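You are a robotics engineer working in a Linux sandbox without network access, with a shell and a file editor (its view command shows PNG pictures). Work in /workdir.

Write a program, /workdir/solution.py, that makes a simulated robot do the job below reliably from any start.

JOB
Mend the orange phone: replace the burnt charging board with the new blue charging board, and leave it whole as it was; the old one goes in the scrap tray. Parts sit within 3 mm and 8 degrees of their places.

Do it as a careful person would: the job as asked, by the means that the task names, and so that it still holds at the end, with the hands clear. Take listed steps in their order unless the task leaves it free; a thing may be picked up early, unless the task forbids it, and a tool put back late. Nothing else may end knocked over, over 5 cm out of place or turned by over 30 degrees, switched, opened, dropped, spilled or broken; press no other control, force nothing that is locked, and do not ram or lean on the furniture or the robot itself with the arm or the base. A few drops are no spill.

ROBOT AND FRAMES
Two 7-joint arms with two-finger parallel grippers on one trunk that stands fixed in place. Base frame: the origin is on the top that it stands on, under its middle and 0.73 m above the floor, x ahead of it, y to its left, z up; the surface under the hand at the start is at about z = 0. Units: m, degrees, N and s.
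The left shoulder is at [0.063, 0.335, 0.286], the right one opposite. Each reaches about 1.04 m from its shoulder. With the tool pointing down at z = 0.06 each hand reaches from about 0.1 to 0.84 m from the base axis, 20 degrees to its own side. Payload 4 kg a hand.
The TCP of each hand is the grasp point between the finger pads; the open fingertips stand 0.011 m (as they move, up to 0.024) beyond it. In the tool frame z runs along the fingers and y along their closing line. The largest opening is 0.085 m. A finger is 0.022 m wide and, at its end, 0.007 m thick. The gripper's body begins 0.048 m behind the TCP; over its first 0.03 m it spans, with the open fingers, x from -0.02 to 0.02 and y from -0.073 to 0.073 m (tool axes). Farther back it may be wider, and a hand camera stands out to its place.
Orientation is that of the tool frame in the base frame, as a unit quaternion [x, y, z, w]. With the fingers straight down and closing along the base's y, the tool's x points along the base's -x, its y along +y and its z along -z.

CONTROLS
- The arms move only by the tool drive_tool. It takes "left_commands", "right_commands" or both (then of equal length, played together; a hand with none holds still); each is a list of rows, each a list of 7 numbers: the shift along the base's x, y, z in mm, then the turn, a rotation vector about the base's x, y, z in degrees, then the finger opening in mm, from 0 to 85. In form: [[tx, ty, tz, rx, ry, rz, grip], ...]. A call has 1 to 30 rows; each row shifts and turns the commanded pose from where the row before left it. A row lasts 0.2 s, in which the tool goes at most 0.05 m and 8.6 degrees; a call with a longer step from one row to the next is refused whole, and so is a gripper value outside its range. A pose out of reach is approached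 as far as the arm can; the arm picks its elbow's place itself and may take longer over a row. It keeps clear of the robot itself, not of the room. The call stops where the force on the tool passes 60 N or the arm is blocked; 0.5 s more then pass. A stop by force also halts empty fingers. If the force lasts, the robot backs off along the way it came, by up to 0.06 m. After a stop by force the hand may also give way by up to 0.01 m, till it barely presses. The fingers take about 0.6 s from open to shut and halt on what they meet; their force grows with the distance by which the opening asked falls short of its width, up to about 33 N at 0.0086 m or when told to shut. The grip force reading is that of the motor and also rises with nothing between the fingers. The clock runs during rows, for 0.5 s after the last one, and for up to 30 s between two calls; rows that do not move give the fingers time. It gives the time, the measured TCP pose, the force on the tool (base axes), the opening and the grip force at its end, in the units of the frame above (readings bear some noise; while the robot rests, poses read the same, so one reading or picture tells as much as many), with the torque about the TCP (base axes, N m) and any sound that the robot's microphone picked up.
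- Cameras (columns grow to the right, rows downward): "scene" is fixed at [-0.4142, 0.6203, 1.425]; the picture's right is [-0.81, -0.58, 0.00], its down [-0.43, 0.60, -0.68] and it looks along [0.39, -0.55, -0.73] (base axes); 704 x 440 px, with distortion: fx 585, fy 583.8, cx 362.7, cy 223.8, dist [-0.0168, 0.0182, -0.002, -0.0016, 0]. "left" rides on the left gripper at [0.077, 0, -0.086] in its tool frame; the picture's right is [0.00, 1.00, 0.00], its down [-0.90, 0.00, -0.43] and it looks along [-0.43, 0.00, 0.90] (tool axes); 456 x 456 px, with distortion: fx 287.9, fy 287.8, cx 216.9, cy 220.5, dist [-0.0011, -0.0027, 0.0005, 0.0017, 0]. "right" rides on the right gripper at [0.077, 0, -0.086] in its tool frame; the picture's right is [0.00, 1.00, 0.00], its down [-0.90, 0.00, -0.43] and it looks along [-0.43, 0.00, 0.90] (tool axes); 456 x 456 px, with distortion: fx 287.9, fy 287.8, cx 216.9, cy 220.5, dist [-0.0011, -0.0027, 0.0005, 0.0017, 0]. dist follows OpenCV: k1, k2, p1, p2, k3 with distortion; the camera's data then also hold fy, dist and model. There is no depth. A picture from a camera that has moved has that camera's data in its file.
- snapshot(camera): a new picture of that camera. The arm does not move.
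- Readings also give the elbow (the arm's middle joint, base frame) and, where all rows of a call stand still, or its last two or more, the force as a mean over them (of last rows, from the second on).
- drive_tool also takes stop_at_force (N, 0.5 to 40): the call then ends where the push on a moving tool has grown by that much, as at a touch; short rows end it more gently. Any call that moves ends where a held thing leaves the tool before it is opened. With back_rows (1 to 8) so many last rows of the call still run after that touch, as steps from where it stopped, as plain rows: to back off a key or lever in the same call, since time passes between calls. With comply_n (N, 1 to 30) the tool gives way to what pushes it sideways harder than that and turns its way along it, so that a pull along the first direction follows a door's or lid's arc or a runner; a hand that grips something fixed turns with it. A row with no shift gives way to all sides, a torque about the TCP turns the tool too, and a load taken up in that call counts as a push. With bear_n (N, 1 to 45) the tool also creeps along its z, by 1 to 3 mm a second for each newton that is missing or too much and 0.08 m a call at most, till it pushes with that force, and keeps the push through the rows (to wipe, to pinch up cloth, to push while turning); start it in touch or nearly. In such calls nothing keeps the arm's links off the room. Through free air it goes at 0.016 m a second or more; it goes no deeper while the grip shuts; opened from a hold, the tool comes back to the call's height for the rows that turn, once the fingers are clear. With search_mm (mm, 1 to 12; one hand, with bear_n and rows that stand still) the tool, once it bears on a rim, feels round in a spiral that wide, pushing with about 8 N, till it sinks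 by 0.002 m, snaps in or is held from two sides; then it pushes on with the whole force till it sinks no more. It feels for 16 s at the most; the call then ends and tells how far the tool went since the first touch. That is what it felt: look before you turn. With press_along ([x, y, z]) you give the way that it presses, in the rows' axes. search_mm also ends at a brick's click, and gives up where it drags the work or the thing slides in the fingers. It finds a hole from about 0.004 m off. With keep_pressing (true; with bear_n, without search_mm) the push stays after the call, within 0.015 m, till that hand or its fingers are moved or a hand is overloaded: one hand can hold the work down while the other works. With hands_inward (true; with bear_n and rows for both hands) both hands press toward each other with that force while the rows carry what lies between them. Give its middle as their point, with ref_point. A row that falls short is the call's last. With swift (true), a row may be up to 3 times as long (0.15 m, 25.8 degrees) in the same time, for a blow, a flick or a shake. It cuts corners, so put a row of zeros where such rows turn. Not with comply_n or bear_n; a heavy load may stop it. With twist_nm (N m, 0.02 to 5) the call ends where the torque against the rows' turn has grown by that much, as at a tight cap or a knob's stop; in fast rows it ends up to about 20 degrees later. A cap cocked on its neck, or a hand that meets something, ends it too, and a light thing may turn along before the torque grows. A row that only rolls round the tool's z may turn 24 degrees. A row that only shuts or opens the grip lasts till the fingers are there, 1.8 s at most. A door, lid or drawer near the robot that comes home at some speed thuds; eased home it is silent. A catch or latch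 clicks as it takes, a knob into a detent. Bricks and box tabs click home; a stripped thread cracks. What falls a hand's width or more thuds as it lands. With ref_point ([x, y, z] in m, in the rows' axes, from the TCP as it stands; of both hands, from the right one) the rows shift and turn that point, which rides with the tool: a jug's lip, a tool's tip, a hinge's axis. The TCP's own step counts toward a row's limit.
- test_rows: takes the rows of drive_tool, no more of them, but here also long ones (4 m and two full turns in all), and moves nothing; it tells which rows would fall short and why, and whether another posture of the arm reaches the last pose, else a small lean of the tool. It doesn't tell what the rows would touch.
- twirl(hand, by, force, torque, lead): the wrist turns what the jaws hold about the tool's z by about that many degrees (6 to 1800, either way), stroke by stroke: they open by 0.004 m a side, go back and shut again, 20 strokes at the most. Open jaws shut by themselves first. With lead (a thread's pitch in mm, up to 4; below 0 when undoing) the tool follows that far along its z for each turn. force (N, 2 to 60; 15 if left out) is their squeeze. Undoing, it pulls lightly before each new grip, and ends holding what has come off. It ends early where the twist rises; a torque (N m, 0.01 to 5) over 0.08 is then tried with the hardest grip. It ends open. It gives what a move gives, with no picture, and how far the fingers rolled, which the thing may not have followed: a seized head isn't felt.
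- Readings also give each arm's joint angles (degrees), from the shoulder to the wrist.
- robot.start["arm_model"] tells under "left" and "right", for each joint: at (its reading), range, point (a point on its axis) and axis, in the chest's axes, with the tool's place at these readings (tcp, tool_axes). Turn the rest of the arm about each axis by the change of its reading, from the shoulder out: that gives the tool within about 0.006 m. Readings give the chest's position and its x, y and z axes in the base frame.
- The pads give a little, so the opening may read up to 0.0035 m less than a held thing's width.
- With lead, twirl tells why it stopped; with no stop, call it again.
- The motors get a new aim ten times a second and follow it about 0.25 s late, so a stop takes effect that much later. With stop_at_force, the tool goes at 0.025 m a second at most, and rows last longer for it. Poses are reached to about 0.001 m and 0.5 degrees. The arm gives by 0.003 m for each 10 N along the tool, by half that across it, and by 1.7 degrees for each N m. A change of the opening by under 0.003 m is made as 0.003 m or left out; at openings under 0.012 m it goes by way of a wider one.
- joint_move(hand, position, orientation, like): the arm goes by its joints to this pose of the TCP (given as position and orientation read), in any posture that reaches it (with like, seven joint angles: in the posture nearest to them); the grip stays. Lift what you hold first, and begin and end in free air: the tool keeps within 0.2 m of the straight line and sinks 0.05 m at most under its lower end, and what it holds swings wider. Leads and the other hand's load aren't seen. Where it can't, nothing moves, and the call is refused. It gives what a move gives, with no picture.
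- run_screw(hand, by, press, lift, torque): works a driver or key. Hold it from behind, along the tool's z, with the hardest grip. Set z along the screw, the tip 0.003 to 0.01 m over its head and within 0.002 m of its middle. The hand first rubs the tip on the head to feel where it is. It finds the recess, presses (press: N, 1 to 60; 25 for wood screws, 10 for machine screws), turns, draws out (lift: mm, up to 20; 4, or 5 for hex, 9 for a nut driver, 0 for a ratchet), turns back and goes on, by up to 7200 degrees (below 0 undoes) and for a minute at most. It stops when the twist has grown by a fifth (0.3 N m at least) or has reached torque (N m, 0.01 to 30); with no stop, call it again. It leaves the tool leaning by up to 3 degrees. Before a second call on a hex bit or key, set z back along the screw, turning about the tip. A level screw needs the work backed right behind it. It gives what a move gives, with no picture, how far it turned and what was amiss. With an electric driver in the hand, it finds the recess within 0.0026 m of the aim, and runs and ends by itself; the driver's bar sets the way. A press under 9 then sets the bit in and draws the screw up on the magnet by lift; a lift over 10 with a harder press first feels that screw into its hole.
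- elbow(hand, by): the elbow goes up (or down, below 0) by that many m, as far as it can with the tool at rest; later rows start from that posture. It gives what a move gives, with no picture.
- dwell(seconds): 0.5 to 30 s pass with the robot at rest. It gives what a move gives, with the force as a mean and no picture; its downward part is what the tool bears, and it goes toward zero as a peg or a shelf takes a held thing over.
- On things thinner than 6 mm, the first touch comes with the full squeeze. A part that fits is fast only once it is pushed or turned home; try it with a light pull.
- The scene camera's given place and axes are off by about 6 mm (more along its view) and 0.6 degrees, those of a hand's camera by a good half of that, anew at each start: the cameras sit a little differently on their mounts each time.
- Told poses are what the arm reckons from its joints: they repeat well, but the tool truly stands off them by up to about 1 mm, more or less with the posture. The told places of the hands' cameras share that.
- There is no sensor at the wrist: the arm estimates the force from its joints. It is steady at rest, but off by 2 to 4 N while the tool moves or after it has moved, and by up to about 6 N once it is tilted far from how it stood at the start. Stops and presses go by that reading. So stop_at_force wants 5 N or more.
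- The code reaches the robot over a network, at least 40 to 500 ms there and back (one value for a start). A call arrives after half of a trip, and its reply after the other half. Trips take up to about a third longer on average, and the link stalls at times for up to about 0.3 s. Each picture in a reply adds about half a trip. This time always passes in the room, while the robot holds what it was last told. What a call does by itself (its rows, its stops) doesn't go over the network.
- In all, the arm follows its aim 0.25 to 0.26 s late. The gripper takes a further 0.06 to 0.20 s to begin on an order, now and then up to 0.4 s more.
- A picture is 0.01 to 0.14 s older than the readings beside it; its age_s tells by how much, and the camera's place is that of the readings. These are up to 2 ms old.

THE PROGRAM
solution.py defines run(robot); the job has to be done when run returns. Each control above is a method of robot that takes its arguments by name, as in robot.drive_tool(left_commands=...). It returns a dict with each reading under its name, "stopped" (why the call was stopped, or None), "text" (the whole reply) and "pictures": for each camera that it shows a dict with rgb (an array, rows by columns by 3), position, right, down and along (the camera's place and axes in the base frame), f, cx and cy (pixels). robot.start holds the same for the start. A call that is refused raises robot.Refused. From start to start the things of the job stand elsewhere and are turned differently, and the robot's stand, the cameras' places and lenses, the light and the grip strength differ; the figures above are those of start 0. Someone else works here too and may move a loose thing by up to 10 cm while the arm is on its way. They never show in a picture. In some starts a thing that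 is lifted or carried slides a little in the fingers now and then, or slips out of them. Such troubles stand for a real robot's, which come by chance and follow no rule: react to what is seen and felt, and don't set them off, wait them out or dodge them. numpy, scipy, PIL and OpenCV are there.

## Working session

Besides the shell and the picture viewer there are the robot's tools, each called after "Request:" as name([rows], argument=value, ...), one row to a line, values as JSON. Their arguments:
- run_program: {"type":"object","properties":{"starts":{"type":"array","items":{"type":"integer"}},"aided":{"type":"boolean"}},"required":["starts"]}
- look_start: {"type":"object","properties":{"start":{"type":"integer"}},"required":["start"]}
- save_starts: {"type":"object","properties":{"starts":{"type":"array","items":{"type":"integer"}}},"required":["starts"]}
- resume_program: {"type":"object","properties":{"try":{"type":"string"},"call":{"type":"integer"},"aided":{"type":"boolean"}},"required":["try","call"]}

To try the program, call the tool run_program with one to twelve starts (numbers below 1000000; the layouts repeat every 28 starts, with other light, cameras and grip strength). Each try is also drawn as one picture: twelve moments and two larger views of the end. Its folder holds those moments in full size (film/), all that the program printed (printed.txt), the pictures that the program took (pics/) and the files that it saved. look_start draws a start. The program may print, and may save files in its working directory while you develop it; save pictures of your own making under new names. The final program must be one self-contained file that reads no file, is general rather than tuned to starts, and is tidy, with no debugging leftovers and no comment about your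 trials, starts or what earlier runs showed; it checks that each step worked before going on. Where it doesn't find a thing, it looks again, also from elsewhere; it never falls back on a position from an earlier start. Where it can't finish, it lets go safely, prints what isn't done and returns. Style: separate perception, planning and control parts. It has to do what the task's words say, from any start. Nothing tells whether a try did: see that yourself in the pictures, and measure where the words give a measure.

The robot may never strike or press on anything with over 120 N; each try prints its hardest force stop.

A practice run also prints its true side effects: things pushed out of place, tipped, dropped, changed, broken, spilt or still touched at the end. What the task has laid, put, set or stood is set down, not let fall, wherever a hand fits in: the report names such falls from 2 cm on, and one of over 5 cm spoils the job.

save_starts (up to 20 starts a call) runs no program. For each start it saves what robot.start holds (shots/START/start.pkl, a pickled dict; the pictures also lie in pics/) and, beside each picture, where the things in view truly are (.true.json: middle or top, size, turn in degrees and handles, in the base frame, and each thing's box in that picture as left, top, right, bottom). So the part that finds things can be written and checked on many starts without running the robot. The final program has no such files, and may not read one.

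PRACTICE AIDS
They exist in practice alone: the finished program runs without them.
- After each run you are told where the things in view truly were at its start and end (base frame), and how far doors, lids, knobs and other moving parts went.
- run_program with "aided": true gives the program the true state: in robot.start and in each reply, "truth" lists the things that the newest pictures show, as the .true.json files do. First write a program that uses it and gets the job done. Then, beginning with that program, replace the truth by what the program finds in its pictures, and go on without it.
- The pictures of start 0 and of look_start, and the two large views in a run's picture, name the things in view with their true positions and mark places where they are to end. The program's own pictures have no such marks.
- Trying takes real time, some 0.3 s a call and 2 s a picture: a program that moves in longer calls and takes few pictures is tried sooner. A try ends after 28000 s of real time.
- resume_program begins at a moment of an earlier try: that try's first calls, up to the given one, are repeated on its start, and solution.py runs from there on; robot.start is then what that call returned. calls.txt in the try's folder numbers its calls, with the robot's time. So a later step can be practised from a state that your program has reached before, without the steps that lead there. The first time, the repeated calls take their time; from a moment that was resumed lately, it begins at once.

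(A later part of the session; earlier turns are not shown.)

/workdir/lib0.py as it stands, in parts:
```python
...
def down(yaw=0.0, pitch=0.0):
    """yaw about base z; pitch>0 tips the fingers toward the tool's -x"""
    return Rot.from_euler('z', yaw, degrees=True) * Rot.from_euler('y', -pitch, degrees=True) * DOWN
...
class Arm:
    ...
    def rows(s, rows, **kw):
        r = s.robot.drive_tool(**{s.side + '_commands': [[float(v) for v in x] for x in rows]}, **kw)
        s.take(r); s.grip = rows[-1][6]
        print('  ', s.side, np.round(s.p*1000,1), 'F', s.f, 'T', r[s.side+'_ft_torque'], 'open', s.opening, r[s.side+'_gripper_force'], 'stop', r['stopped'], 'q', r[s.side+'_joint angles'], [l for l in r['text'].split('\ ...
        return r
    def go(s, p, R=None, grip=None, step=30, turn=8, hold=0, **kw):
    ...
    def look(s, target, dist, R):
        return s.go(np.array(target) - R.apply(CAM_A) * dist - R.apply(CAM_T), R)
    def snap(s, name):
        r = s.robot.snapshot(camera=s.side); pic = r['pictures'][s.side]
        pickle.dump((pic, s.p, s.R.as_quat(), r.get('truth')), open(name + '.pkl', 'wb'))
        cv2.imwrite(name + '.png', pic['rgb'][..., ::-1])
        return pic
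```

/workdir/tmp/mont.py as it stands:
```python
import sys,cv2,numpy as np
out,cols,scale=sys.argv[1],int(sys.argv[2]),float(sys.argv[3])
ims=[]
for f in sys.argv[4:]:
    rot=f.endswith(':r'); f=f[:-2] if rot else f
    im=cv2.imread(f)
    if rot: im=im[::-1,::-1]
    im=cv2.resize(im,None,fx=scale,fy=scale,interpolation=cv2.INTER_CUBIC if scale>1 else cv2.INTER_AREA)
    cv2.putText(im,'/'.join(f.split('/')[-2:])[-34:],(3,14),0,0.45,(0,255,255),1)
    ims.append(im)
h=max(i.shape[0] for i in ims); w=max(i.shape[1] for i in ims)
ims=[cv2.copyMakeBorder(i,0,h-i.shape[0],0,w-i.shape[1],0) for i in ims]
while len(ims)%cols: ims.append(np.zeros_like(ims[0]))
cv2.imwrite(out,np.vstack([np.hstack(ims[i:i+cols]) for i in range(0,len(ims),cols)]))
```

Request:
run_program(starts=[1], aided=true)

```text
start 1: the program ran to its end; ended at 48 s after 38 calls; force stops 0; side effects: none; picture: runs/005_start1/film.png
truly, at the start (base frame, m): new blue charging board middle [0.186, -0.177, 0.018], turned -81.0 degrees; orange back cover middle [0.195, -0.275, 0.034], turned -90.0 degrees; scrap top [0.265, -0.065, 0.004], turned -90.0 degrees; leaflet middle [0.442, -0.155, 0.133], turned -86.0 degrees; green round cell middle [0.242, -0.496, 0.037], turned -90.0 degrees; green round cell middle [0.242, -0.54, 0.037], turned -90.0 degrees; green round cell middle [0.242, -0.584, 0.037], turned -90.0 degrees; green round cell middle [0.198, -0.496, 0.037], turned -90.0 degrees; brass nozzle middle [0.42, 0.13, 0.019], turned -90.0 degrees; green round cell middle [0.198, -0.54, 0.037], turned -90.0 degrees; leaflet middle [0.464, -0.73, 0.133], turned -90.0 degrees; wooden cell block middle [0.22, -0.54, 0.008], turned -90.0 degrees; green round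 cell middle [0.198, -0.584, 0.037], turned -90.0 degrees; knurled ring nut middle [0.33, 0.145, 0.014], turned -90.0 degrees; steel barrel middle [0.24, 0.085, 0.037], turned -90.0 degrees; scrap tray middle [0.265, -0.065, 0.009], turned -90.0 degrees
truly, at the end (base frame, m): new blue charging board middle [0.186, -0.177, 0.018], turned -81.0 degrees; thick battery pack middle [0.21, -0.275, 0.033], turned -90.0 degrees; speaker module middle [0.164, -0.275, 0.032], turned -90.0 degrees; orange back cover middle [0.248, -0.384, 0.008], turned -90.0 degrees; burnt charging board middle [0.147, -0.275, 0.03], turned -90.0 degrees; scrap top [0.265, -0.065, 0.004], turned -90.0 degrees; white rest block middle [0.186, -0.177, 0.007], turned -81.0 degrees; scrap tray middle [0.265, -0.065, 0.009], turned -90.0 degrees; green round cell middle [0.198, -0.496, 0.037], turned -90.0 degrees; green round cell middle [0.242, -0.496, 0.037], turned -90.0 degrees; yellow cell spacer middle [0.065, -0.48, 0.011], turned -90.0 degrees; leaflet middle [0.442, -0.155, 0.133], turned -86.0 degrees; green round cell middle [0.198, -0.54, 0.037], turned -90.0 degrees; green round cell middle [0.242, -0.54, 0.037], turned -90.0 degrees; wooden cell block middle [0.22, -0.54, 0.008], turned -90.0 degrees; green round cell middle [0.198, -0.584, 0.037], turned -90.0 degrees
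one q [89.3, 53.2, 28.1, 62.1, -23.7, 69.6, -63.1] [] []
     {'name': 'new blue charging board', 'centre': [0.186, -0.177, 0.018], 'size': [0.044, 0.019, 0.009], 'yaw': -81.0, 'tilt': 0, 'foot_top_z': [0.014, 0.023]}
     {'name': 'thick battery pack', 'centre': [0.21, -0.275, 0.033], 'size': [0.042, 0.06, 0.01], 'yaw': -90.0, 'tilt': 0, 'foot_top_z': [0.028, 0.038]}
     {'name': 'speaker module', 'centre': [0.164, -0.275, 0.032], 'size': [0.042, 0.051, 0.012], 'yaw': -90.0, 'tilt': 0, 'foot_top_z': [0.026, 0.039]}
     {'name': 'orange back cover', 'centre': [0.248, -0.384, 0.008], 'size': [0.056, 0.126, 0.016], 'yaw': -90.0, 'tilt': 0, 'foot_top_z': [0.0, 0.016]}
     {'name': 'burnt charging board', 'centre': [0.147, -0.275, 0.03], 'size': [0.044, 0.019, 0.009], 'yaw': -90.0, 'tilt': 0, 'foot_top_z': [0.026, 0.035]}
     {'name': 'white rest block', 'centre': [0.186, -0.177, 0.007], 'size': [0.06, 0.036, 0.014], 'yaw': -81.0, 'tilt': 0, 'foot_top_z': [0.0, 0.014]}
     {'name': 'scrap tray', 'centre': [0.265, -0.065, 0.009], 'size': [0.1, 0.08, 0.018], 'yaw': -90.0, 'tilt': 0, 'foot_top_z': [0.0, 0.018]}
   left [ 189.4 -275.2  106.9] F [ 0.9  1.8 -1. ] T [-0.21, 0.23, -0.01] open 0.0749 0.0 stop None q [60.7, 60.8, -50.8, 63.0, 51.1, 76.1, -108.1] [] []
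   left [ 180.3 -256.2   95.8] F [2.2 1.  0.3] T [-0.11, 0.28, -0.02] open 0.0749 0.1 stop None q [66.4, 41.5, -14.9, 93.8, 11.0, 26.7, -175.1] [] []
     {'name': 'new blue charging board', 'centre': [0.186, -0.177, 0.018], 'size': [0.044, 0.019, 0.009], 'yaw': -81.0, 'tilt': 0, 'foot_top_z': [0.014, 0.023]}
     {'name': 'thick battery pack', 'centre': [0.21, -0.275, 0.033], 'size': [0.042, 0.06, 0.01], 'yaw': -90.0, 'tilt': 0, 'foot_top_z': [0.028, 0.038]}
     {'name': 'speaker module', 'centre': [0.164, -0.275, 0.032], 'size': [0.042, 0.051, 0.012], 'yaw': -90.0, 'tilt': 0, 'foot_top_z': [0.026, 0.039]}
     {'name': 'orange back cover', 'centre': [0.248, -0.384, 0.008], 'size': [0.056, 0.126, 0.016], 'yaw': -90.0, 'tilt': 0, 'foot_top_z': [0.0, 0.016]}
     {'name': 'burnt charging board', 'centre': [0.147, -0.275, 0.03], 'size': [0.044, 0.019, 0.009], 'yaw': -90.0, 'tilt': 0, 'foot_top_z': [0.026, 0.035]}
     {'name': 'white rest block', 'centre': [0.186, -0.177, 0.007], 'size': [0.06, 0.036, 0.014], 'yaw': -81.0, 'tilt': 0, 'foot_top_z': [0.0, 0.014]}
     {'name': 'scrap tray', 'centre': [0.265, -0.065, 0.009], 'size': [0.1, 0.08, 0.018], 'yaw': -90.0, 'tilt': 0, 'foot_top_z': [0.0, 0.018]}
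```

```bash
cd /workdir; D=runs/005_start1; grep -v "'name'" $D/printed.txt | cut -c1-330; python3 tmp/mont.py tmp/a.png 3 1.2 $D/{c0,c2,c3,in0,in1,in2}.png
```

```text
   left [539.5  -9.7 359.4] F [ 0.6  1.5 -0.4] T [-0.2, 0.16, 0.0] open 0.0852 0.0 stop None q [26.2, 44.8, -31.9, 34.1, 22.4, 104.7, 135.9] [] []
   left [ 269.6 -150.1  330.9] F [ 0.3  1.9 -1.6] T [-0.36, 0.21, 0.11] open 0.0852 0.1 stop None q [57.5, 31.4, -17.0, 60.9, 8.8, 89.2, 17.4] [] []
   left [ 221.4 -250.1  149.3] F [ 1.   3.  -0.6] T [-0.48, 0.17, 0.2] open 0.0852 0.1 stop None q [76.1, 47.3, 3.7, 63.5, -2.9, 69.6, -72.4] [] []
   left [ 194.1 -274.3  120.2] F [ 1.   0.3 -2. ] T [-0.01, 0.28, 0.16] open 0.0852 0.0 stop None q [79.3, 51.1, 3.9, 61.4, -2.9, 67.4, -75.5] [] []
clock: 8.8
left_position: [0.1941, -0.2743, 0.1202]
left_orientation: [1.0, -0.003, 0.003, 0.001]
left_ft_force: [1.0, 0.3, -2.0]
left_ft_torque: [-0.01, 0.28, 0.16]
left_opening: 0.0852
left_gripper_force: 0.0
left_joint angles: [79.3, 51.1, 3.9, 61.4, -2.9, 67.4, -75.5]
left_elbow: [0.126, 0.009, 0.5501]
right_position: [0.4047, -0.4538, 0.3389]
right_orientation: [-0.001, 1.0, 0.0, 0.0]
right_ft_force: [0.3, -0.2, -0.4]
right_ft_torque: [0.03, 0.05, 0.01]
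right_opening: 0.0852
right_gripper_force: 0.1
right_joint angles: [24.5, 9.6, 53.3, 93.6, -7.8, 80.7, -150.2]
right_elbow: [0.1321, -0.3059, 0.7001]
left joints allow a turn about the tool's z of: [140.0, -120.0]
chest position: [0.0003, 0.0, 0.2859]
chest axes: [[1.0, 0.0, 0.0], [0.0, 1.0, 0.0], [0.0, 0.0, 1.0]]
TEST L180 [0.17, -0.275, 0.045] every row is in reach
TEST L180 [0.16, -0.275, 0.045] every row is in reach
TEST L180 [0.15, -0.275, 0.045] left hand would fall short: row 1 (row 1: the arm would meet the robot's body; short by 0.005 m and 0.0 degrees; no clear posture reaches the last pose from here; it does with the tool turned by [-11.0, -11.0, 0.0] degrees about the base axes)
TEST L180 [0.14, -0.275, 0.045] left hand would fall short: row 1 (row 1: the arm would meet the robot's body; short by 0.022 m and 0.0 degrees; no clear posture reaches the last pose from here; it does with the tool turned by [-15.0, 0.0, 0.0] degrees about the base axes)
TEST L180 [0.13, -0.275, 0.045] left hand would fall short: row 1 (row 1: the arm would meet the robot's body; short by 0.036 m and 0.0 degrees; no clear posture reaches the last pose from here; it does with the tool turned by [-11.0, 11.0, 0.0] degrees about the base axes)
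TEST L270 [0.16, -0.275, 0.045] left hand would fall short: row 1 (row 1: the arm would meet the robot's body; short by 0.003 m and 4.0 degrees; no clear posture reaches the last pose from here; it does with the tool turned by [0.0, 15.0, 0.0] degrees about the base axes)
TEST L270 [0.15, -0.275, 0.045] left hand would fall short: row 1 (row 1: the arm would meet the robot's body; short by 0.007 m and 7.0 degrees; no clear posture reaches the last pose from here; it does with the tool turned by [-15.0, 0.0, 0.0] degrees about the base axes)
TEST L270 [0.14, -0.275, 0.045] left hand would fall short: row 1 (row 1: the arm would meet the robot's body; short by 0.009 m and 9.0 degrees; no clear posture reaches the last pose from here)
   left [ 195.4 -275.5   48.7] F [ 1.3  1.1 -1.4] T [-0.18, 0.18, -0.01] open 0.0703 0.1 stop None q [79.1, 56.1, 3.6, 64.9, -3.2, 58.8, -75.1] [] []
   left [ 195.4 -274.9   49. ] F [0.8 3.6 0.7] T [-0.2, 0.09, 0.01] open 0.0559 38.8 stop None q [79.1, 56.1, 3.7, 64.9, -3.2, 59.0, -75.2] [] []
   left [ 195.4 -274.9   49. ] F [ 1.2  0.8 -2.9] T [-0.19, 0.1, 0.0] open 0.0559 38.5 stop None q [79.1, 56.1, 3.7, 64.9, -3.2, 59.0, -75.2] [] []
   left [ 195.4 -275.3   53. ] F [1.4 0.5 0. ] T [-0.08, 0.23, 0.09] open 0.0559 38.9 stop None q [79.1, 55.7, 3.6, 64.8, -3.2, 59.2, -75.1] [] []
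   left [ 195.5 -275.2   54.8] F [ 1.4  1.3 -0.7] T [-0.17, 0.22, 0.02] open 0.0559 39.4 stop None q [79.1, 55.6, 3.6, 64.8, -3.2, 59.4, -75.1] [] []
   left [ 195.3 -275.    56.9] F [ 0.5  0.7 -2.2] T [-0.15, 0.08, 0.01] open 0.0559 38.8 stop None q [79.1, 55.4, 3.7, 64.8, -3.2, 59.6, -75.1] [] []
   left [ 195.4 -275.    58.5] F [ 0.   1.4 -2.1] T [-0.29, 0.02, 0.04] open 0.0559 40.0 stop None q [79.1, 55.3, 3.7, 64.7, -3.2, 59.8, -75.1] [] []
   left [ 195.4 -274.9   60.6] F [ 0.5  1.7 -1.9] T [-0.25, 0.11, 0.06] open 0.0559 38.4 stop None q [79.1, 55.2, 3.7, 64.6, -3.2, 60.1, -75.2] [] []
   left [ 194.8 -275.   119.3] F [ 0.7  2.1 -2.7] T [-0.31, 0.16, 0.06] open 0.0559 39.0 stop None q [79.1, 51.2, 3.8, 61.3, -2.9, 67.3, -75.4] [] []
   left [ 242.9 -370.7  119.8] F [ 1.4  0.8 -1.7] T [-0.27, 0.33, 0.0] open 0.0559 38.4 stop None q [75.4, 77.2, 5.5, 3.3, -5.4, 98.8, -75.1] [] []
   left [ 249.8 -382.7   34.5] F [-0.1  0.8 -0.4] T [-0.18, -0.06, 0.04] open 0.0559 38.8 stop None q [75.3, 84.5, 10.7, 1.9, -10.5, 92.8, -75.0] [] []
   left [ 248.7 -383.7   23.4] F [-0.8  1.8 -0.2] T [-0.2, -0.11, 0.1] open 0.0559 38.5 stop stopped in row 7 (left hand): the force on the tool changed by as much as was asked; the commanded pose now lies on the row's line, as far along as the tool got q [75.5, 85.4, 24.9, 1.5, -24.7, 92.5, -74.9] [] []
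   left [ 248.7 -383.8   23.3] F [-0.8  1.6 -1. ] T [-0.26, -0.1, 0.09] open 0.0749 0.1 stop None q [75.5, 85.4, 24.8, 1.5, -24.7, 92.5, -74.9] [] []
   left [ 248.6 -382.7   59.4] F [ 1.1  1.9 -0.7] T [-0.29, 0.16, 0.0] open 0.0749 0.0 stop None q [75.7, 82.2, 28.9, 2.2, -28.6, 94.6, -74.7] [] []
   left [ 199.3 -275.2  115.4] F [ 0.3  2.1 -0.5] T [-0.31, -0.02, -0.08] open 0.0749 0.0 stop None q [89.3, 53.2, 28.1, 62.1, -23.7, 69.6, -63.1] [] []
   left [ 189.4 -275.2  106.9] F [ 0.9  1.8 -1. ] T [-0.21, 0.23, -0.01] open 0.0749 0.0 stop None q [60.7, 60.8, -50.8, 63.0, 51.1, 76.1, -108.1] [] []
   left [ 180.3 -256.2   95.8] F [2.2 1.  0.3] T [-0.11, 0.28, -0.02] open 0.0749 0.1 stop None q [66.4, 41.5, -14.9, 93.8, 11.0, 26.7, -175.1] [] []
```

View /workdir/tmp/a.png

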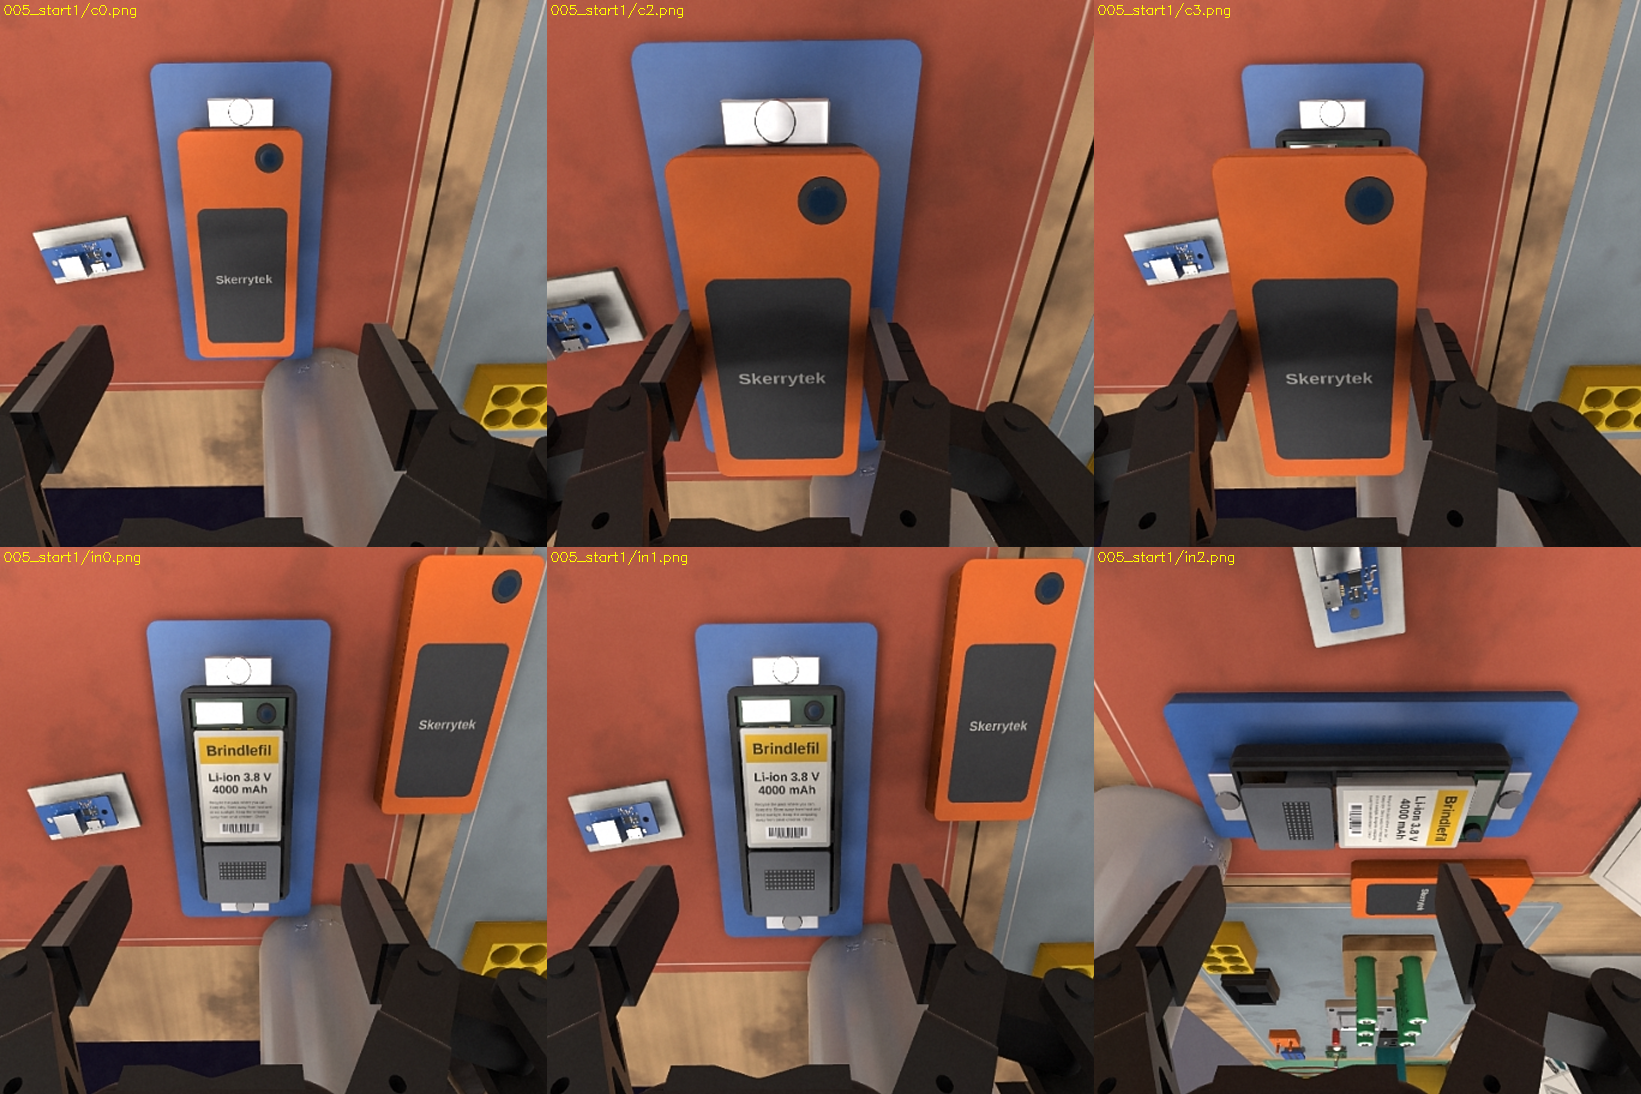

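```bash
cd /workdir; cat >> lib0.py <<'E'
def test(A, p, R, tag):
    d = (np.array(p) - A.p) * 1000; w = (R * A.R.inv()).as_rotvec(degrees=True)
    try:
        r = A.robot.test_rows(**{A.side+'_commands': [[*map(float,d), *map(float,w), A.grip]]})
        print('TEST', tag, p, r['text'][:400].replace('\n',' | '))
    except Exception as e: print('TEST', tag, 'exc', e)
def tr(r, names=None):
    for t in r.get('truth') or []:
        if not any(k in t['name'] for k in ('cell','leaflet','barrel','nozzle','nut','sleeve','guard')): print('    ', {k:v for k,v in t.items() if k!='box'})
def ext(w):
    s = 0.0375 - (0.085 - w)/2
    return 0.011 + np.sqrt(0.05715**2 - s*s) - 0.0431
def grip(A, g, n=2): return A.rows([[0,0,0,0,0,0,g]]*n)
def views(L, tgt, name, specs):
    for i,(yaw,pitch,dist) in enumerate(specs):
        L.look(tgt, dist, down(yaw,pitch)); L.snap(f'{name}{i}')
E
cat > exp3.py <<'E'
def move_part(L, x, ztip, w, to, name, pitch=0):
    R = down(180,pitch); zt = R.apply([0,0,1])
    p = np.array([x,-0.275,ztip]) - zt*ext(w/1000)
    L.go(p+[0,0,0.04], R, grip=w+12); L.snap(name+'_pre')
    L.go(p, R, step=10); L.go(p,R)
    grip(L, 0, 3); L.snap(name+'_grip')
    for i in range(4): L.rows([[0,0,2,0,0,0,0]]+[[0,0,0,0,0,0,0]]*2)
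    L.go(p+[0,0,0.06], R, step=15); L.snap(name+'_up')
    L.go([to[0],to[1],0.11], R); L.go([to[0],to[1],0.04], R)
    L.go([to[0],to[1],0.015], R, step=3, stop_at_force=6)
    grip(L, w+12); L.snap(name+'_put')
    L.go([to[0],to[1],0.1], R); L.snap(name+'_left')
def run(robot):
    L = Arm(robot, 'left')
    L.go([0.46, -0.01, 0.36])
    L.go([0.27, -0.15, 0.33], down(90))
    L.go([0.25, -0.1, 0.33], down(179.9)); L.snap('top0')
    L.go([0.18, -0.1, 0.25], down(180,-15)); L.snap('top1')
    for g in (80,56,42,14,0):
        L.go([0.15,-0.08,0.035], down(180), grip=g, hold=2); L.snap(f'fing{g}')
        L.go([0.15,-0.08,0.005], down(180), step=2, stop_at_force=5)
        print('   tip', g, ext(g/1000), robot.dwell(seconds=0.5)['left_ft_force'])
    L.go([0.15,-0.08,0.1])
    move_part(L, 0.195, 0.029, 56, (0.15,-0.01), 'cover')
    move_part(L, 0.212, 0.0315, 42, (0.30,-0.16), 'bat')
    L.go([0.2,-0.25,0.11], grip=85)
    views(L, [0.175,-0.275,0.03], 'spk', [(180,0,0.15),(180,20,0.16),(240,10,0.15),(270,25,0.15)])
    L.go([0.2,-0.25,0.11], down(180))
    move_part(L, 0.165, 0.032, 42, (0.13,-0.10), 'spk')
    L.go([0.2,-0.25,0.11], grip=85)
    views(L, [0.16,-0.275,0.03], 'old', [(180,0,0.15),(180,20,0.14),(240,15,0.14),(270,25,0.14)])
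    tr(robot.snapshot(camera='left'))
    L.go([0.2,-0.22,0.11], down(180))
    for x in (0.15,0.147):
      for pit in (5,8,10,12,15,20):
        R=down(180,pit); test(L, np.array([x,-0.275,0.028])-R.apply([0,0,0.024]), R, f'pit{pit}')
    views(L, [0.186,-0.177,0.02], 'new', [(180,0,0.13),(180,25,0.13),(240,0,0.13),(270,25,0.13),(180,-20,0.14),(90,0,0.13),(0,0,0.13),(0,25,0.13)])
E
cat lib0.py exp3.py > solution.py
```

```text
(no output)
```

Request:
run_program(starts=[1], aided=true)

```text
start 1: the program ran to its end; ended at 170 s after 133 calls; force stops 0; side effects: none; picture: runs/006_start1/film.png
truly, at the start (base frame, m): new blue charging board middle [0.186, -0.177, 0.018], turned -81.0 degrees; orange back cover middle [0.195, -0.275, 0.034], turned -90.0 degrees; scrap top [0.265, -0.065, 0.004], turned -90.0 degrees; leaflet middle [0.442, -0.155, 0.133], turned -86.0 degrees; green round cell middle [0.242, -0.496, 0.037], turned -90.0 degrees; green round cell middle [0.242, -0.54, 0.037], turned -90.0 degrees; green round cell middle [0.242, -0.584, 0.037], turned -90.0 degrees; green round cell middle [0.198, -0.496, 0.037], turned -90.0 degrees; brass nozzle middle [0.42, 0.13, 0.019], turned -90.0 degrees; green round cell middle [0.198, -0.54, 0.037], turned -90.0 degrees; leaflet middle [0.464, -0.73, 0.133], turned -90.0 degrees; wooden cell block middle [0.22, -0.54, 0.008], turned -90.0 degrees; green round cell middle [0.198, -0.584, 0.037], turned -90.0 degrees; knurled ring nut middle [0.33, 0.145, 0.014], turned -90.0 degrees; steel barrel middle [0.24, 0.085, 0.037], turned -90.0 degrees; scrap tray middle [0.265, -0.065, 0.009], turned -90.0 degrees
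truly, at the end (base frame, m): new blue charging board middle [0.186, -0.177, 0.018], turned -81.0 degrees; thick battery pack middle [0.298, -0.16, 0.005], turned -90.0 degrees; speaker module middle [0.129, -0.101, 0.006], turned -90.0 degrees; orange back cover middle [0.15, -0.01, 0.008], turned -90.0 degrees; burnt charging board middle [0.147, -0.275, 0.03], turned -90.0 degrees; scrap top [0.265, -0.065, 0.004], turned -90.0 degrees; white rest block middle [0.186, -0.177, 0.007], turned -81.0 degrees; scrap tray middle [0.265, -0.065, 0.009], turned -90.0 degrees; leaflet middle [0.442, -0.155, 0.133], turned -86.0 degrees; steel barrel middle [0.24, 0.085, 0.037], turned -90.0 degrees; green round cell middle [0.242, -0.496, 0.037], turned -90.0 degrees; yellow cell spacer middle [0.065, -0.48, 0.011], turned -90.0 degrees; knurled ring nut middle [0.33, 0.145, 0.014], turned -90.0 degrees; green round cell middle [0.242, -0.54, 0.037], turned -90.0 degrees; green round cell middle [0.242, -0.584, 0.037], turned -90.0 degrees; wooden cell block middle [0.22, -0.54, 0.008], turned -90.0 degrees
 {'name': 'scrap tray', 'centre': [0.265, -0.065, 0.009], 'size': [0.1, 0.08, 0.018], 'yaw': -90.0, 'tilt': 0, 'foot_top_z': [0.0, 0.018]}
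     {'name': 'black bottom cap', 'centre': [0.065, -0.595, 0.009], 'size': [0.075, 0.054, 0.018], 'yaw': -90.0, 'tilt': 0, 'foot_top_z': [0.0, 0.018]}
   left [ 199.  -219.7  108.3] F [ 1.   1.9 -1.9] T [-0.41, 0.06, -0.04] open 0.0847 0.0 stop None q [60.3, 49.1, -29.8, 75.5, 25.2, 61.8, -93.5] [] []
TEST pit5 [ 0.15209174 -0.275       0.05190867] every row is in reach
TEST pit8 [ 0.15334015 -0.275       0.05176643] every row is in reach
TEST pit10 [ 0.15416756 -0.275       0.05163539] every row is in reach
TEST pit12 [ 0.15498988 -0.275       0.05147554] every row is in reach
TEST pit15 [ 0.15621166 -0.275       0.05118222] every row is in reach
TEST pit20 [ 0.15820848 -0.275       0.05055262] every row is in reach
TEST pit5 [ 0.14909174 -0.275       0.05190867] every row is in reach
TEST pit8 [ 0.15034015 -0.275       0.05176643] every row is in reach
TEST pit10 [ 0.15116756 -0.275       0.05163539] every row is in reach
TEST pit12 [ 0.15198988 -0.275       0.05147554] every row is in reach
TEST pit15 [ 0.15321166 -0.275       0.05118222] every row is in reach
TEST pit20 [ 0.15520848 -0.275       0.05055262] every row is in reach
   left [ 165.  -177.3   51.7] F [ 0.6  0.7 -0.9] T [-0.06, 0.17, 0.09] open 0.0847 0.1 stop None q [61.5, 48.7, -28.4, 89.8, 28.4, 48.6, -100.8] [] []
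   left [ 180.2 -176.7   57.5] F [ 1.5  1.5 -0.8] T [-0.27, 0.23, 0.05] open 0.0847 0.1 stop None q [42.4, 60.0, -42.4, 78.6, 14.2, 60.1, -77.9] [] []
   left [ 175.9 -195.8   51.2] F [ 2.2  1.1 -1.9] T [-0.12, 0.39, 0.04] open 0.0847 0.1 stop None q [70.8, 47.7, -11.2, 85.3, 10.7, 48.2, -145.8] [] []
   left [ 185.7 -182.9   57.2] F [ 1.5  1.4 -1. ] T [-0.3, 0.27, -0.14] open 0.0847 0.1 stop None q [62.8, 38.9, -12.5, 114.8, -2.6, 2.9, -158.0] [] []
   left [ 156.  -176.3   52.2] F [ 1.   0.9 -0.5] T [0.04, 0.0, 0.04] open 0.0847 0.0 stop None q [89.3, 45.8, -2.9, 93.3, 31.8, 46.2, -114.7] [] []
   left [ 185.9 -155.7   51. ] F [ 0.1  0.8 -0.4] T [-0.15, -0.01, -0.03] open 0.0847 0.0 stop None q [51.5, 51.2, -40.7, 93.0, 40.5, 51.4, -18.2] [] []
   left [ 208.  -177.6   50.3] F [ 0.2  1.9 -0.2] T [-0.4, 0.12, 0.07] open 0.0847 0.1 stop None q [43.8, 61.9, -58.9, 86.6, 56.5, 64.6, 65.3] [] []
   left [ 191.2 -176.8   57.7] F [ 0.6  0.7 -0.7] T [-0.17, 0.06, -0.02] open 0.0847 0.1 stop None q [63.9, 56.6, -46.3, 92.0, 69.4, 71.0, 41.9] [] []
```

```bash
cd /workdir; D=runs/006_start1; grep -v "'name'" $D/printed.txt | sed 's/stop stopped in row/STOP/; s/(left hand): the force on the tool changed.*got//; s/ q \[.*\] \[\] \[\]//; s/stop None//' | cut -c1-150 | head -95; grep -i sound $D/printed.txt | cut -c1-400
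cat > tmp/crop.py <<'E'
import sys,cv2,numpy as np
# out cols scale x0 y0 x1 y1 files
out,cols,scale=sys.argv[1],int(sys.argv[2]),float(sys.argv[3]); x0,y0,x1,y1=map(int,sys.argv[4:8])
ims=[]
for f in sys.argv[8:]:
    im=cv2.imread(f)[y0:y1,x0:x1]
    im=cv2.resize(im,None,fx=scale,fy=scale,interpolation=cv2.INTER_CUBIC)
    cv2.putText(im,'/'.join(f.split('/')[-2:])[-34:],(3,14),0,0.45,(0,255,255),1)
    ims.append(im)
while len(ims)%cols: ims.append(np.zeros_like(ims[0]))
cv2.imwrite(out,np.vstack([np.hstack(ims[i:i+cols]) for i in range(0,len(ims),cols)]))
E
python3 tmp/crop.py tmp/a.png 4 2.6 140 145 295 300 $D/new{0,1,2,3,4,5,6,7}.png; python3 tmp/crop.py tmp/b.png 2 3 90 90 345 320 $D/old{0,1,2,3}.png
```

```text
   left [460.   -9.8 360.2] F [-0.7  0.4 -1.7] T [0.01, -0.1, 0.03] open 0.0852 0.1 
   left [ 269.9 -150.1  329.4] F [ 0.7  1.9 -1.4] T [-0.25, 0.22, 0.16] open 0.0852 0.1 
   left [249.9 -99.8 330.4] F [1.3 2.1 0.1] T [-0.32, 0.13, 0.11] open 0.0852 0.1 
   left [ 180.  -100.1  249.7] F [ 0.6  1.4 -0.5] T [-0.28, 0.14, 0.0] open 0.0852 0.1 
   left [149.3 -79.9  34.5] F [ 2.3  0.5 -0.5] T [0.07, 0.45, 0.19] open 0.0804 0.1 
   left [149.6 -80.2  12.9] F [1.1 1.8 0.8] T [-0.13, 0.3, 0.04] open 0.0804 0.3 STOP 14 
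   tip 80 0.013078783737502278 [0.9, 1.8, 0.7]
   left [149.7 -80.1  35. ] F [ 1.1  1.1 -0.6] T [-0.04, 0.11, -0.05] open 0.0557 0.0 
   left [150.2 -80.2  20. ] F [1.3 3.  0. ] T [-0.29, 0.31, 0.19] open 0.0557 0.0 STOP 11 
   tip 56 0.020217516187219745 [1.4, 3.0, -0.2]
   left [149.9 -79.8  35.1] F [ 0.9  1.1 -1.5] T [-0.15, 0.24, 0.02] open 0.0415 0.1 
   left [149.7 -79.9  22.4] F [ 0.6  1.5 -0.1] T [-0.27, 0.17, 0.11] open 0.042 0.2 STOP 9 
   tip 42 0.02276458329377888 [0.7, 1.2, -0.2]
   left [150.2 -79.9  34.9] F [ 1.3  1.4 -2.5] T [-0.21, 0.23, 0.1] open 0.0139 0.0 
   left [150.2 -79.8  24.2] F [-0.4  2.4  0.1] T [-0.36, 0.03, 0.08] open 0.0139 0.1 STOP 7 
   tip 14 0.025014993653155557 [-0.3, 1.5, -1.4]
   left [150.3 -80.1  35.2] F [ 0.   2.5 -2.5] T [-0.43, -0.05, 0.01] open 0.0 31.7 
   left [149.8 -80.3  23.8] F [ 0.9  2.1 -0.1] T [-0.43, -0.02, 0.04] open 0.0 31.1 STOP 8 
   tip 0 0.024830857186590824 [1.0, 2.0, -0.4]
   left [150.1 -79.6 100.1] F [-0.6  1.3 -1. ] T [-0.12, -0.02, 0.13] open 0.0 31.4 
   left [ 194.5 -275.2   88.6] F [ 1.8  1.8 -1.3] T [-0.39, 0.37, 0.07] open 0.0684 0.1 
   left [ 195.2 -274.9   49.9] F [ 1.3  1.5 -0.5] T [-0.3, 0.26, 0.08] open 0.0684 0.0 
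   left [ 195.4 -274.9   48.8] F [0.9 1.2 0.4] T [-0.27, 0.14, 0.12] open 0.0684 0.1 
   left [ 195.5 -274.9   48.9] F [0.9 1.3 0.6] T [-0.29, 0.14, 0.14] open 0.0559 38.6 
   left [ 195.5 -274.9   48.9] F [ 1.1 -0.3 -4.7] T [-0.3, 0.14, 0.14] open 0.0559 38.3 
   left [ 195.4 -274.8   53. ] F [ 0.7  0.4 -0.6] T [0.0, 0.06, 0.14] open 0.0559 38.4 
   left [ 195.5 -274.9   54.8] F [ 0.8 -0.3 -0.5] T [0.06, 0.06, 0.07] open 0.0559 38.9 
   left [ 195.2 -275.1   56.5] F [-0.1  1.  -0.7] T [-0.11, -0.03, -0.03] open 0.0559 38.1 
   left [ 194.9 -274.9  110.2] F [ 1.5  2.2 -2. ] T [-0.46, 0.2, 0.07] open 0.0559 37.9 
   left [150.1 -10.6 110.1] F [ 0.7  0.9 -1.9] T [-0.17, -0.03, 0.06] open 0.0559 39.0 
   left [150.1  -9.8  39.7] F [ 2.3  1.4 -0.9] T [-0.35, 0.44, 0.15] open 0.0559 38.2 
   left [149.7 -10.2  22.9] F [0.8 0.8 0.7] T [-0.18, 0.26, 0.3] open 0.0559 38.4 STOP 8 
   left [149.7 -10.   22.9] F [ 1.4  0.8 -0.7] T [-0.13, 0.23, 0.29] open 0.0679 0.0 
   left [150.   -9.9  99.9] F [ 0.6  1.1 -1. ] T [-0.22, 0.07, 0.05] open 0.0679 0.1 
   left [ 211.8 -275.2   94.1] F [0.7 1.5 0.1] T [-0.22, 0.36, -0.01] open 0.054 0.1 
   left [ 212.2 -274.9   53.9] F [ 1.5  2.8 -1.7] T [-0.53, 0.32, 0.14] open 0.054 0.1 
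   left [ 212.5 -274.8   54. ] F [ 0.4  2.7 -0.7] T [-0.51, 0.14, 0.14] open 0.054 0.1 
   left [ 212.5 -274.7   54.1] F [ 1.5  2.5 -0.9] T [-0.46, 0.3, 0.08] open 0.042 38.7 
   left [ 212.6 -274.8   56. ] F [ 1.8  1.7 -1.5] T [-0.32, 0.37, -0.02] open 0.042 39.1 
   left [ 212.5 -274.7   57.5] F [ 1.2  1.8 -2. ] T [-0.32, 0.24, -0.04] open 0.042 38.6 
   left [ 212.4 -274.9   60. ] F [ 0.8  1.8 -2.6] T [-0.27, 0.19, -0.06] open 0.042 38.9 
   left [ 212.5 -274.8   61.7] F [ 0.9  1.  -2. ] T [-0.17, 0.19, -0.09] open 0.042 38.9 
   left [ 212.1 -275.3  114.5] F [ 0.9  1.8 -3.1] T [-0.37, 0.16, 0.03] open 0.042 38.3 
   left [ 299.6 -159.9  110.4] F [ 0.7  0.1 -1.4] T [-0.11, 0.08, -0.03] open 0.042 38.8 
   left [ 300.  -159.9   39.6] F [0.7 1.9 0.9] T [-0.35, 0.11, 0.18] open 0.042 38.4 
   left [ 300.5 -160.4   26.4] F [ 1.1  1.1 -1.1] T [-0.17, 0.23, 0.18] open 0.042 38.6 STOP 8 
   left [ 300.1 -159.7   26.5] F [0.3 1.  0. ] T [-0.09, 0.1, 0.21] open 0.054 0.0 
   left [ 300.4 -159.8  100.2] F [ 0.2  1.2 -1.1] T [-0.29, 0.03, 0.02] open 0.054 0.0 
   left [ 200.  -250.3  110. ] F [-0.3  1.9 -0.9] T [-0.31, 0.15, 0.04] open 0.0847 0.1 
   left [ 162.7 -274.7   78.7] F [ 0.8  0.6 -0.5] T [-0.01, 0.26, 0.12] open 0.0847 0.0 
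   left [ 186.  -275.2   88.3] F [ 0.1  2.4 -0.6] T [-0.38, 0.12, 0.17] open 0.0847 0.1 
   left [ 173.9 -278.2   80.8] F [-0.1  1.3  0.4] T [-0.13, 0.01, 0.08] open 0.0847 0.0 
   left [ 175.1 -265.3   80.9] F [-1.   1.7 -0.9] T [-0.22, 0.04, 0.22] open 0.0847 0.0 
   left [ 199.7 -249.9  108.9] F [ 1.3  0.7 -1.9] T [-0.17, 0.09, 0.06] open 0.0847 0.1 
   left [ 165.2 -274.8   95. ] F [ 0.5  1.4 -0.9] T [-0.18, -0.05, -0.02] open 0.054 0.1 
   left [ 165.7 -274.9   54.2] F [ 0.5  2.  -0.3] T [-0.2, -0.02, 0.16] open 0.054 0.1 
   left [ 165.6 -275.    55.7] F [-0.6  2.3 -1.2] T [-0.29, -0.18, 0.11] open 0.054 0.0 
   left [ 165.5 -275.    56. ] F [-0.1  1.7  1.5] T [0.0, -0.24, 0.07] open 0.042 38.0 
   left [ 165.5 -274.9   56. ] F [ 1.8  2.4 -2.8] T [-0.11, -0.21, 0.05] open 0.042 39.0 
   left [ 165.3 -275.2   60.1] F [ 2.1  2.1 -1.9] T [-0.13, 0.13, 0.01] open 0.042 39.0 
   left [ 164.9 -274.9   61.7] F [ 0.9  1.6 -2. ] T [-0.22, 0.21, -0.08] open 0.042 38.7 
   left [ 165.1 -275.1   63.7] F [ 2.5  2.  -1.9] T [-0.27, 0.44, -0.12] open 0.042 38.5 
   left [ 164.2 -275.4  115. ] F [-0.1  2.2 -2. ] T [-0.34, 0.1, 0.07] open 0.042 38.5 
   left [130.2 -98.8 109.5] F [ 1.1  2.5 -1.2] T [-0.44, 0.07, -0.1] open 0.042 38.8 
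   left [ 130.2 -101.4   39.8] F [0.5 2.5 0.1] T [-0.55, 0.19, 0.14] open 0.042 38.6 
   left [ 130.3 -100.7   30.3] F [1.3 1.9 0.1] T [-0.22, 0.21, 0.14] open 0.042 38.6 STOP 7 
   left [ 130.4 -100.8   30.3] F [ 1.5  1.6 -0.7] T [-0.23, 0.22, 0.12] open 0.054 0.1 
   left [130.6 -99.  100.3] F [ 0.7  1.9 -2.2] T [-0.32, 0.11, 0.0] open 0.054 0.1 
   left [ 199.7 -250.2  109.5] F [-0.8  0.5 -1.3] T [-0.14, -0.03, 0.1] open 0.0847 0.0 
   left [ 152.4 -273.    81.6] F [ 1.3  1.3 -0.5] T [-0.08, 0.26, 0.14] open 0.0847 0.1 
   left [ 156.8 -275.2   74.2] F [-0.1  1.3 -1.1] T [-0.03, 0.17, 0.15] open 0.0847 0.1 
   left [ 157.9 -280.6   73.3] F [1.  0.7 0.2] T [0.03, 0.19, -0.08] open 0.0847 0.0 
   left [ 159.9 -272.9   74.6] F [-0.9  1.7  0. ] T [-0.15, 0.0, 0.08] open 0.0847 0.0 
   left [ 199.  -219.7  108.3] F [ 1.   1.9 -1.9] T [-0.41, 0.06, -0.04] open 0.0847 0.0 
TEST pit5 [ 0.15209174 -0.275       0.05190867] every row is in reach
TEST pit8 [ 0.15334015 -0.275       0.05176643] every row is in reach
TEST pit10 [ 0.15416756 -0.275       0.05163539] every row is in reach
TEST pit12 [ 0.15498988 -0.275       0.05147554] every row is in reach
TEST pit15 [ 0.15621166 -0.275       0.05118222] every row is in reach
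TEST pit20 [ 0.15820848 -0.275       0.05055262] every row is in reach
TEST pit5 [ 0.14909174 -0.275       0.05190867] every row is in reach
TEST pit8 [ 0.15034015 -0.275       0.05176643] every row is in reach
TEST pit10 [ 0.15116756 -0.275       0.05163539] every row is in reach
TEST pit12 [ 0.15198988 -0.275       0.05147554] every row is in reach
TEST pit15 [ 0.15321166 -0.275       0.05118222] every row is in reach
TEST pit20 [ 0.15520848 -0.275       0.05055262] every row is in reach
   left [ 165.  -177.3   51.7] F [ 0.6  0.7 -0.9] T [-0.06, 0.17, 0.09] open 0.0847 0.1 
   left [ 180.2 -176.7   57.5] F [ 1.5  1.5 -0.8] T [-0.27, 0.23, 0.05] open 0.0847 0.1 
   left [ 175.9 -195.8   51.2] F [ 2.2  1.1 -1.9] T [-0.12, 0.39, 0.04] open 0.0847 0.1 
   left [ 185.7 -182.9   57.2] F [ 1.5  1.4 -1. ] T [-0.3, 0.27, -0.14] open 0.0847 0.1 
   left [ 156.  -176.3   52.2] F [ 1.   0.9 -0.5] T [0.04, 0.0, 0.04] open 0.0847 0.0 
   left [ 185.9 -155.7   51. ] F [ 0.1  0.8 -0.4] T [-0.15, -0.01, -0.03] open 0.0847 0.0 
   left [ 208.  -177.6   50.3] F [ 0.2  1.9 -0.2] T [-0.4, 0.12, 0.07] open 0.0847 0.1 
   left [ 191.2 -176.8   57.7] F [ 0.6  0.7 -0.7] T [-0.17, 0.06, -0.02] open 0.0847 0.1 
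```

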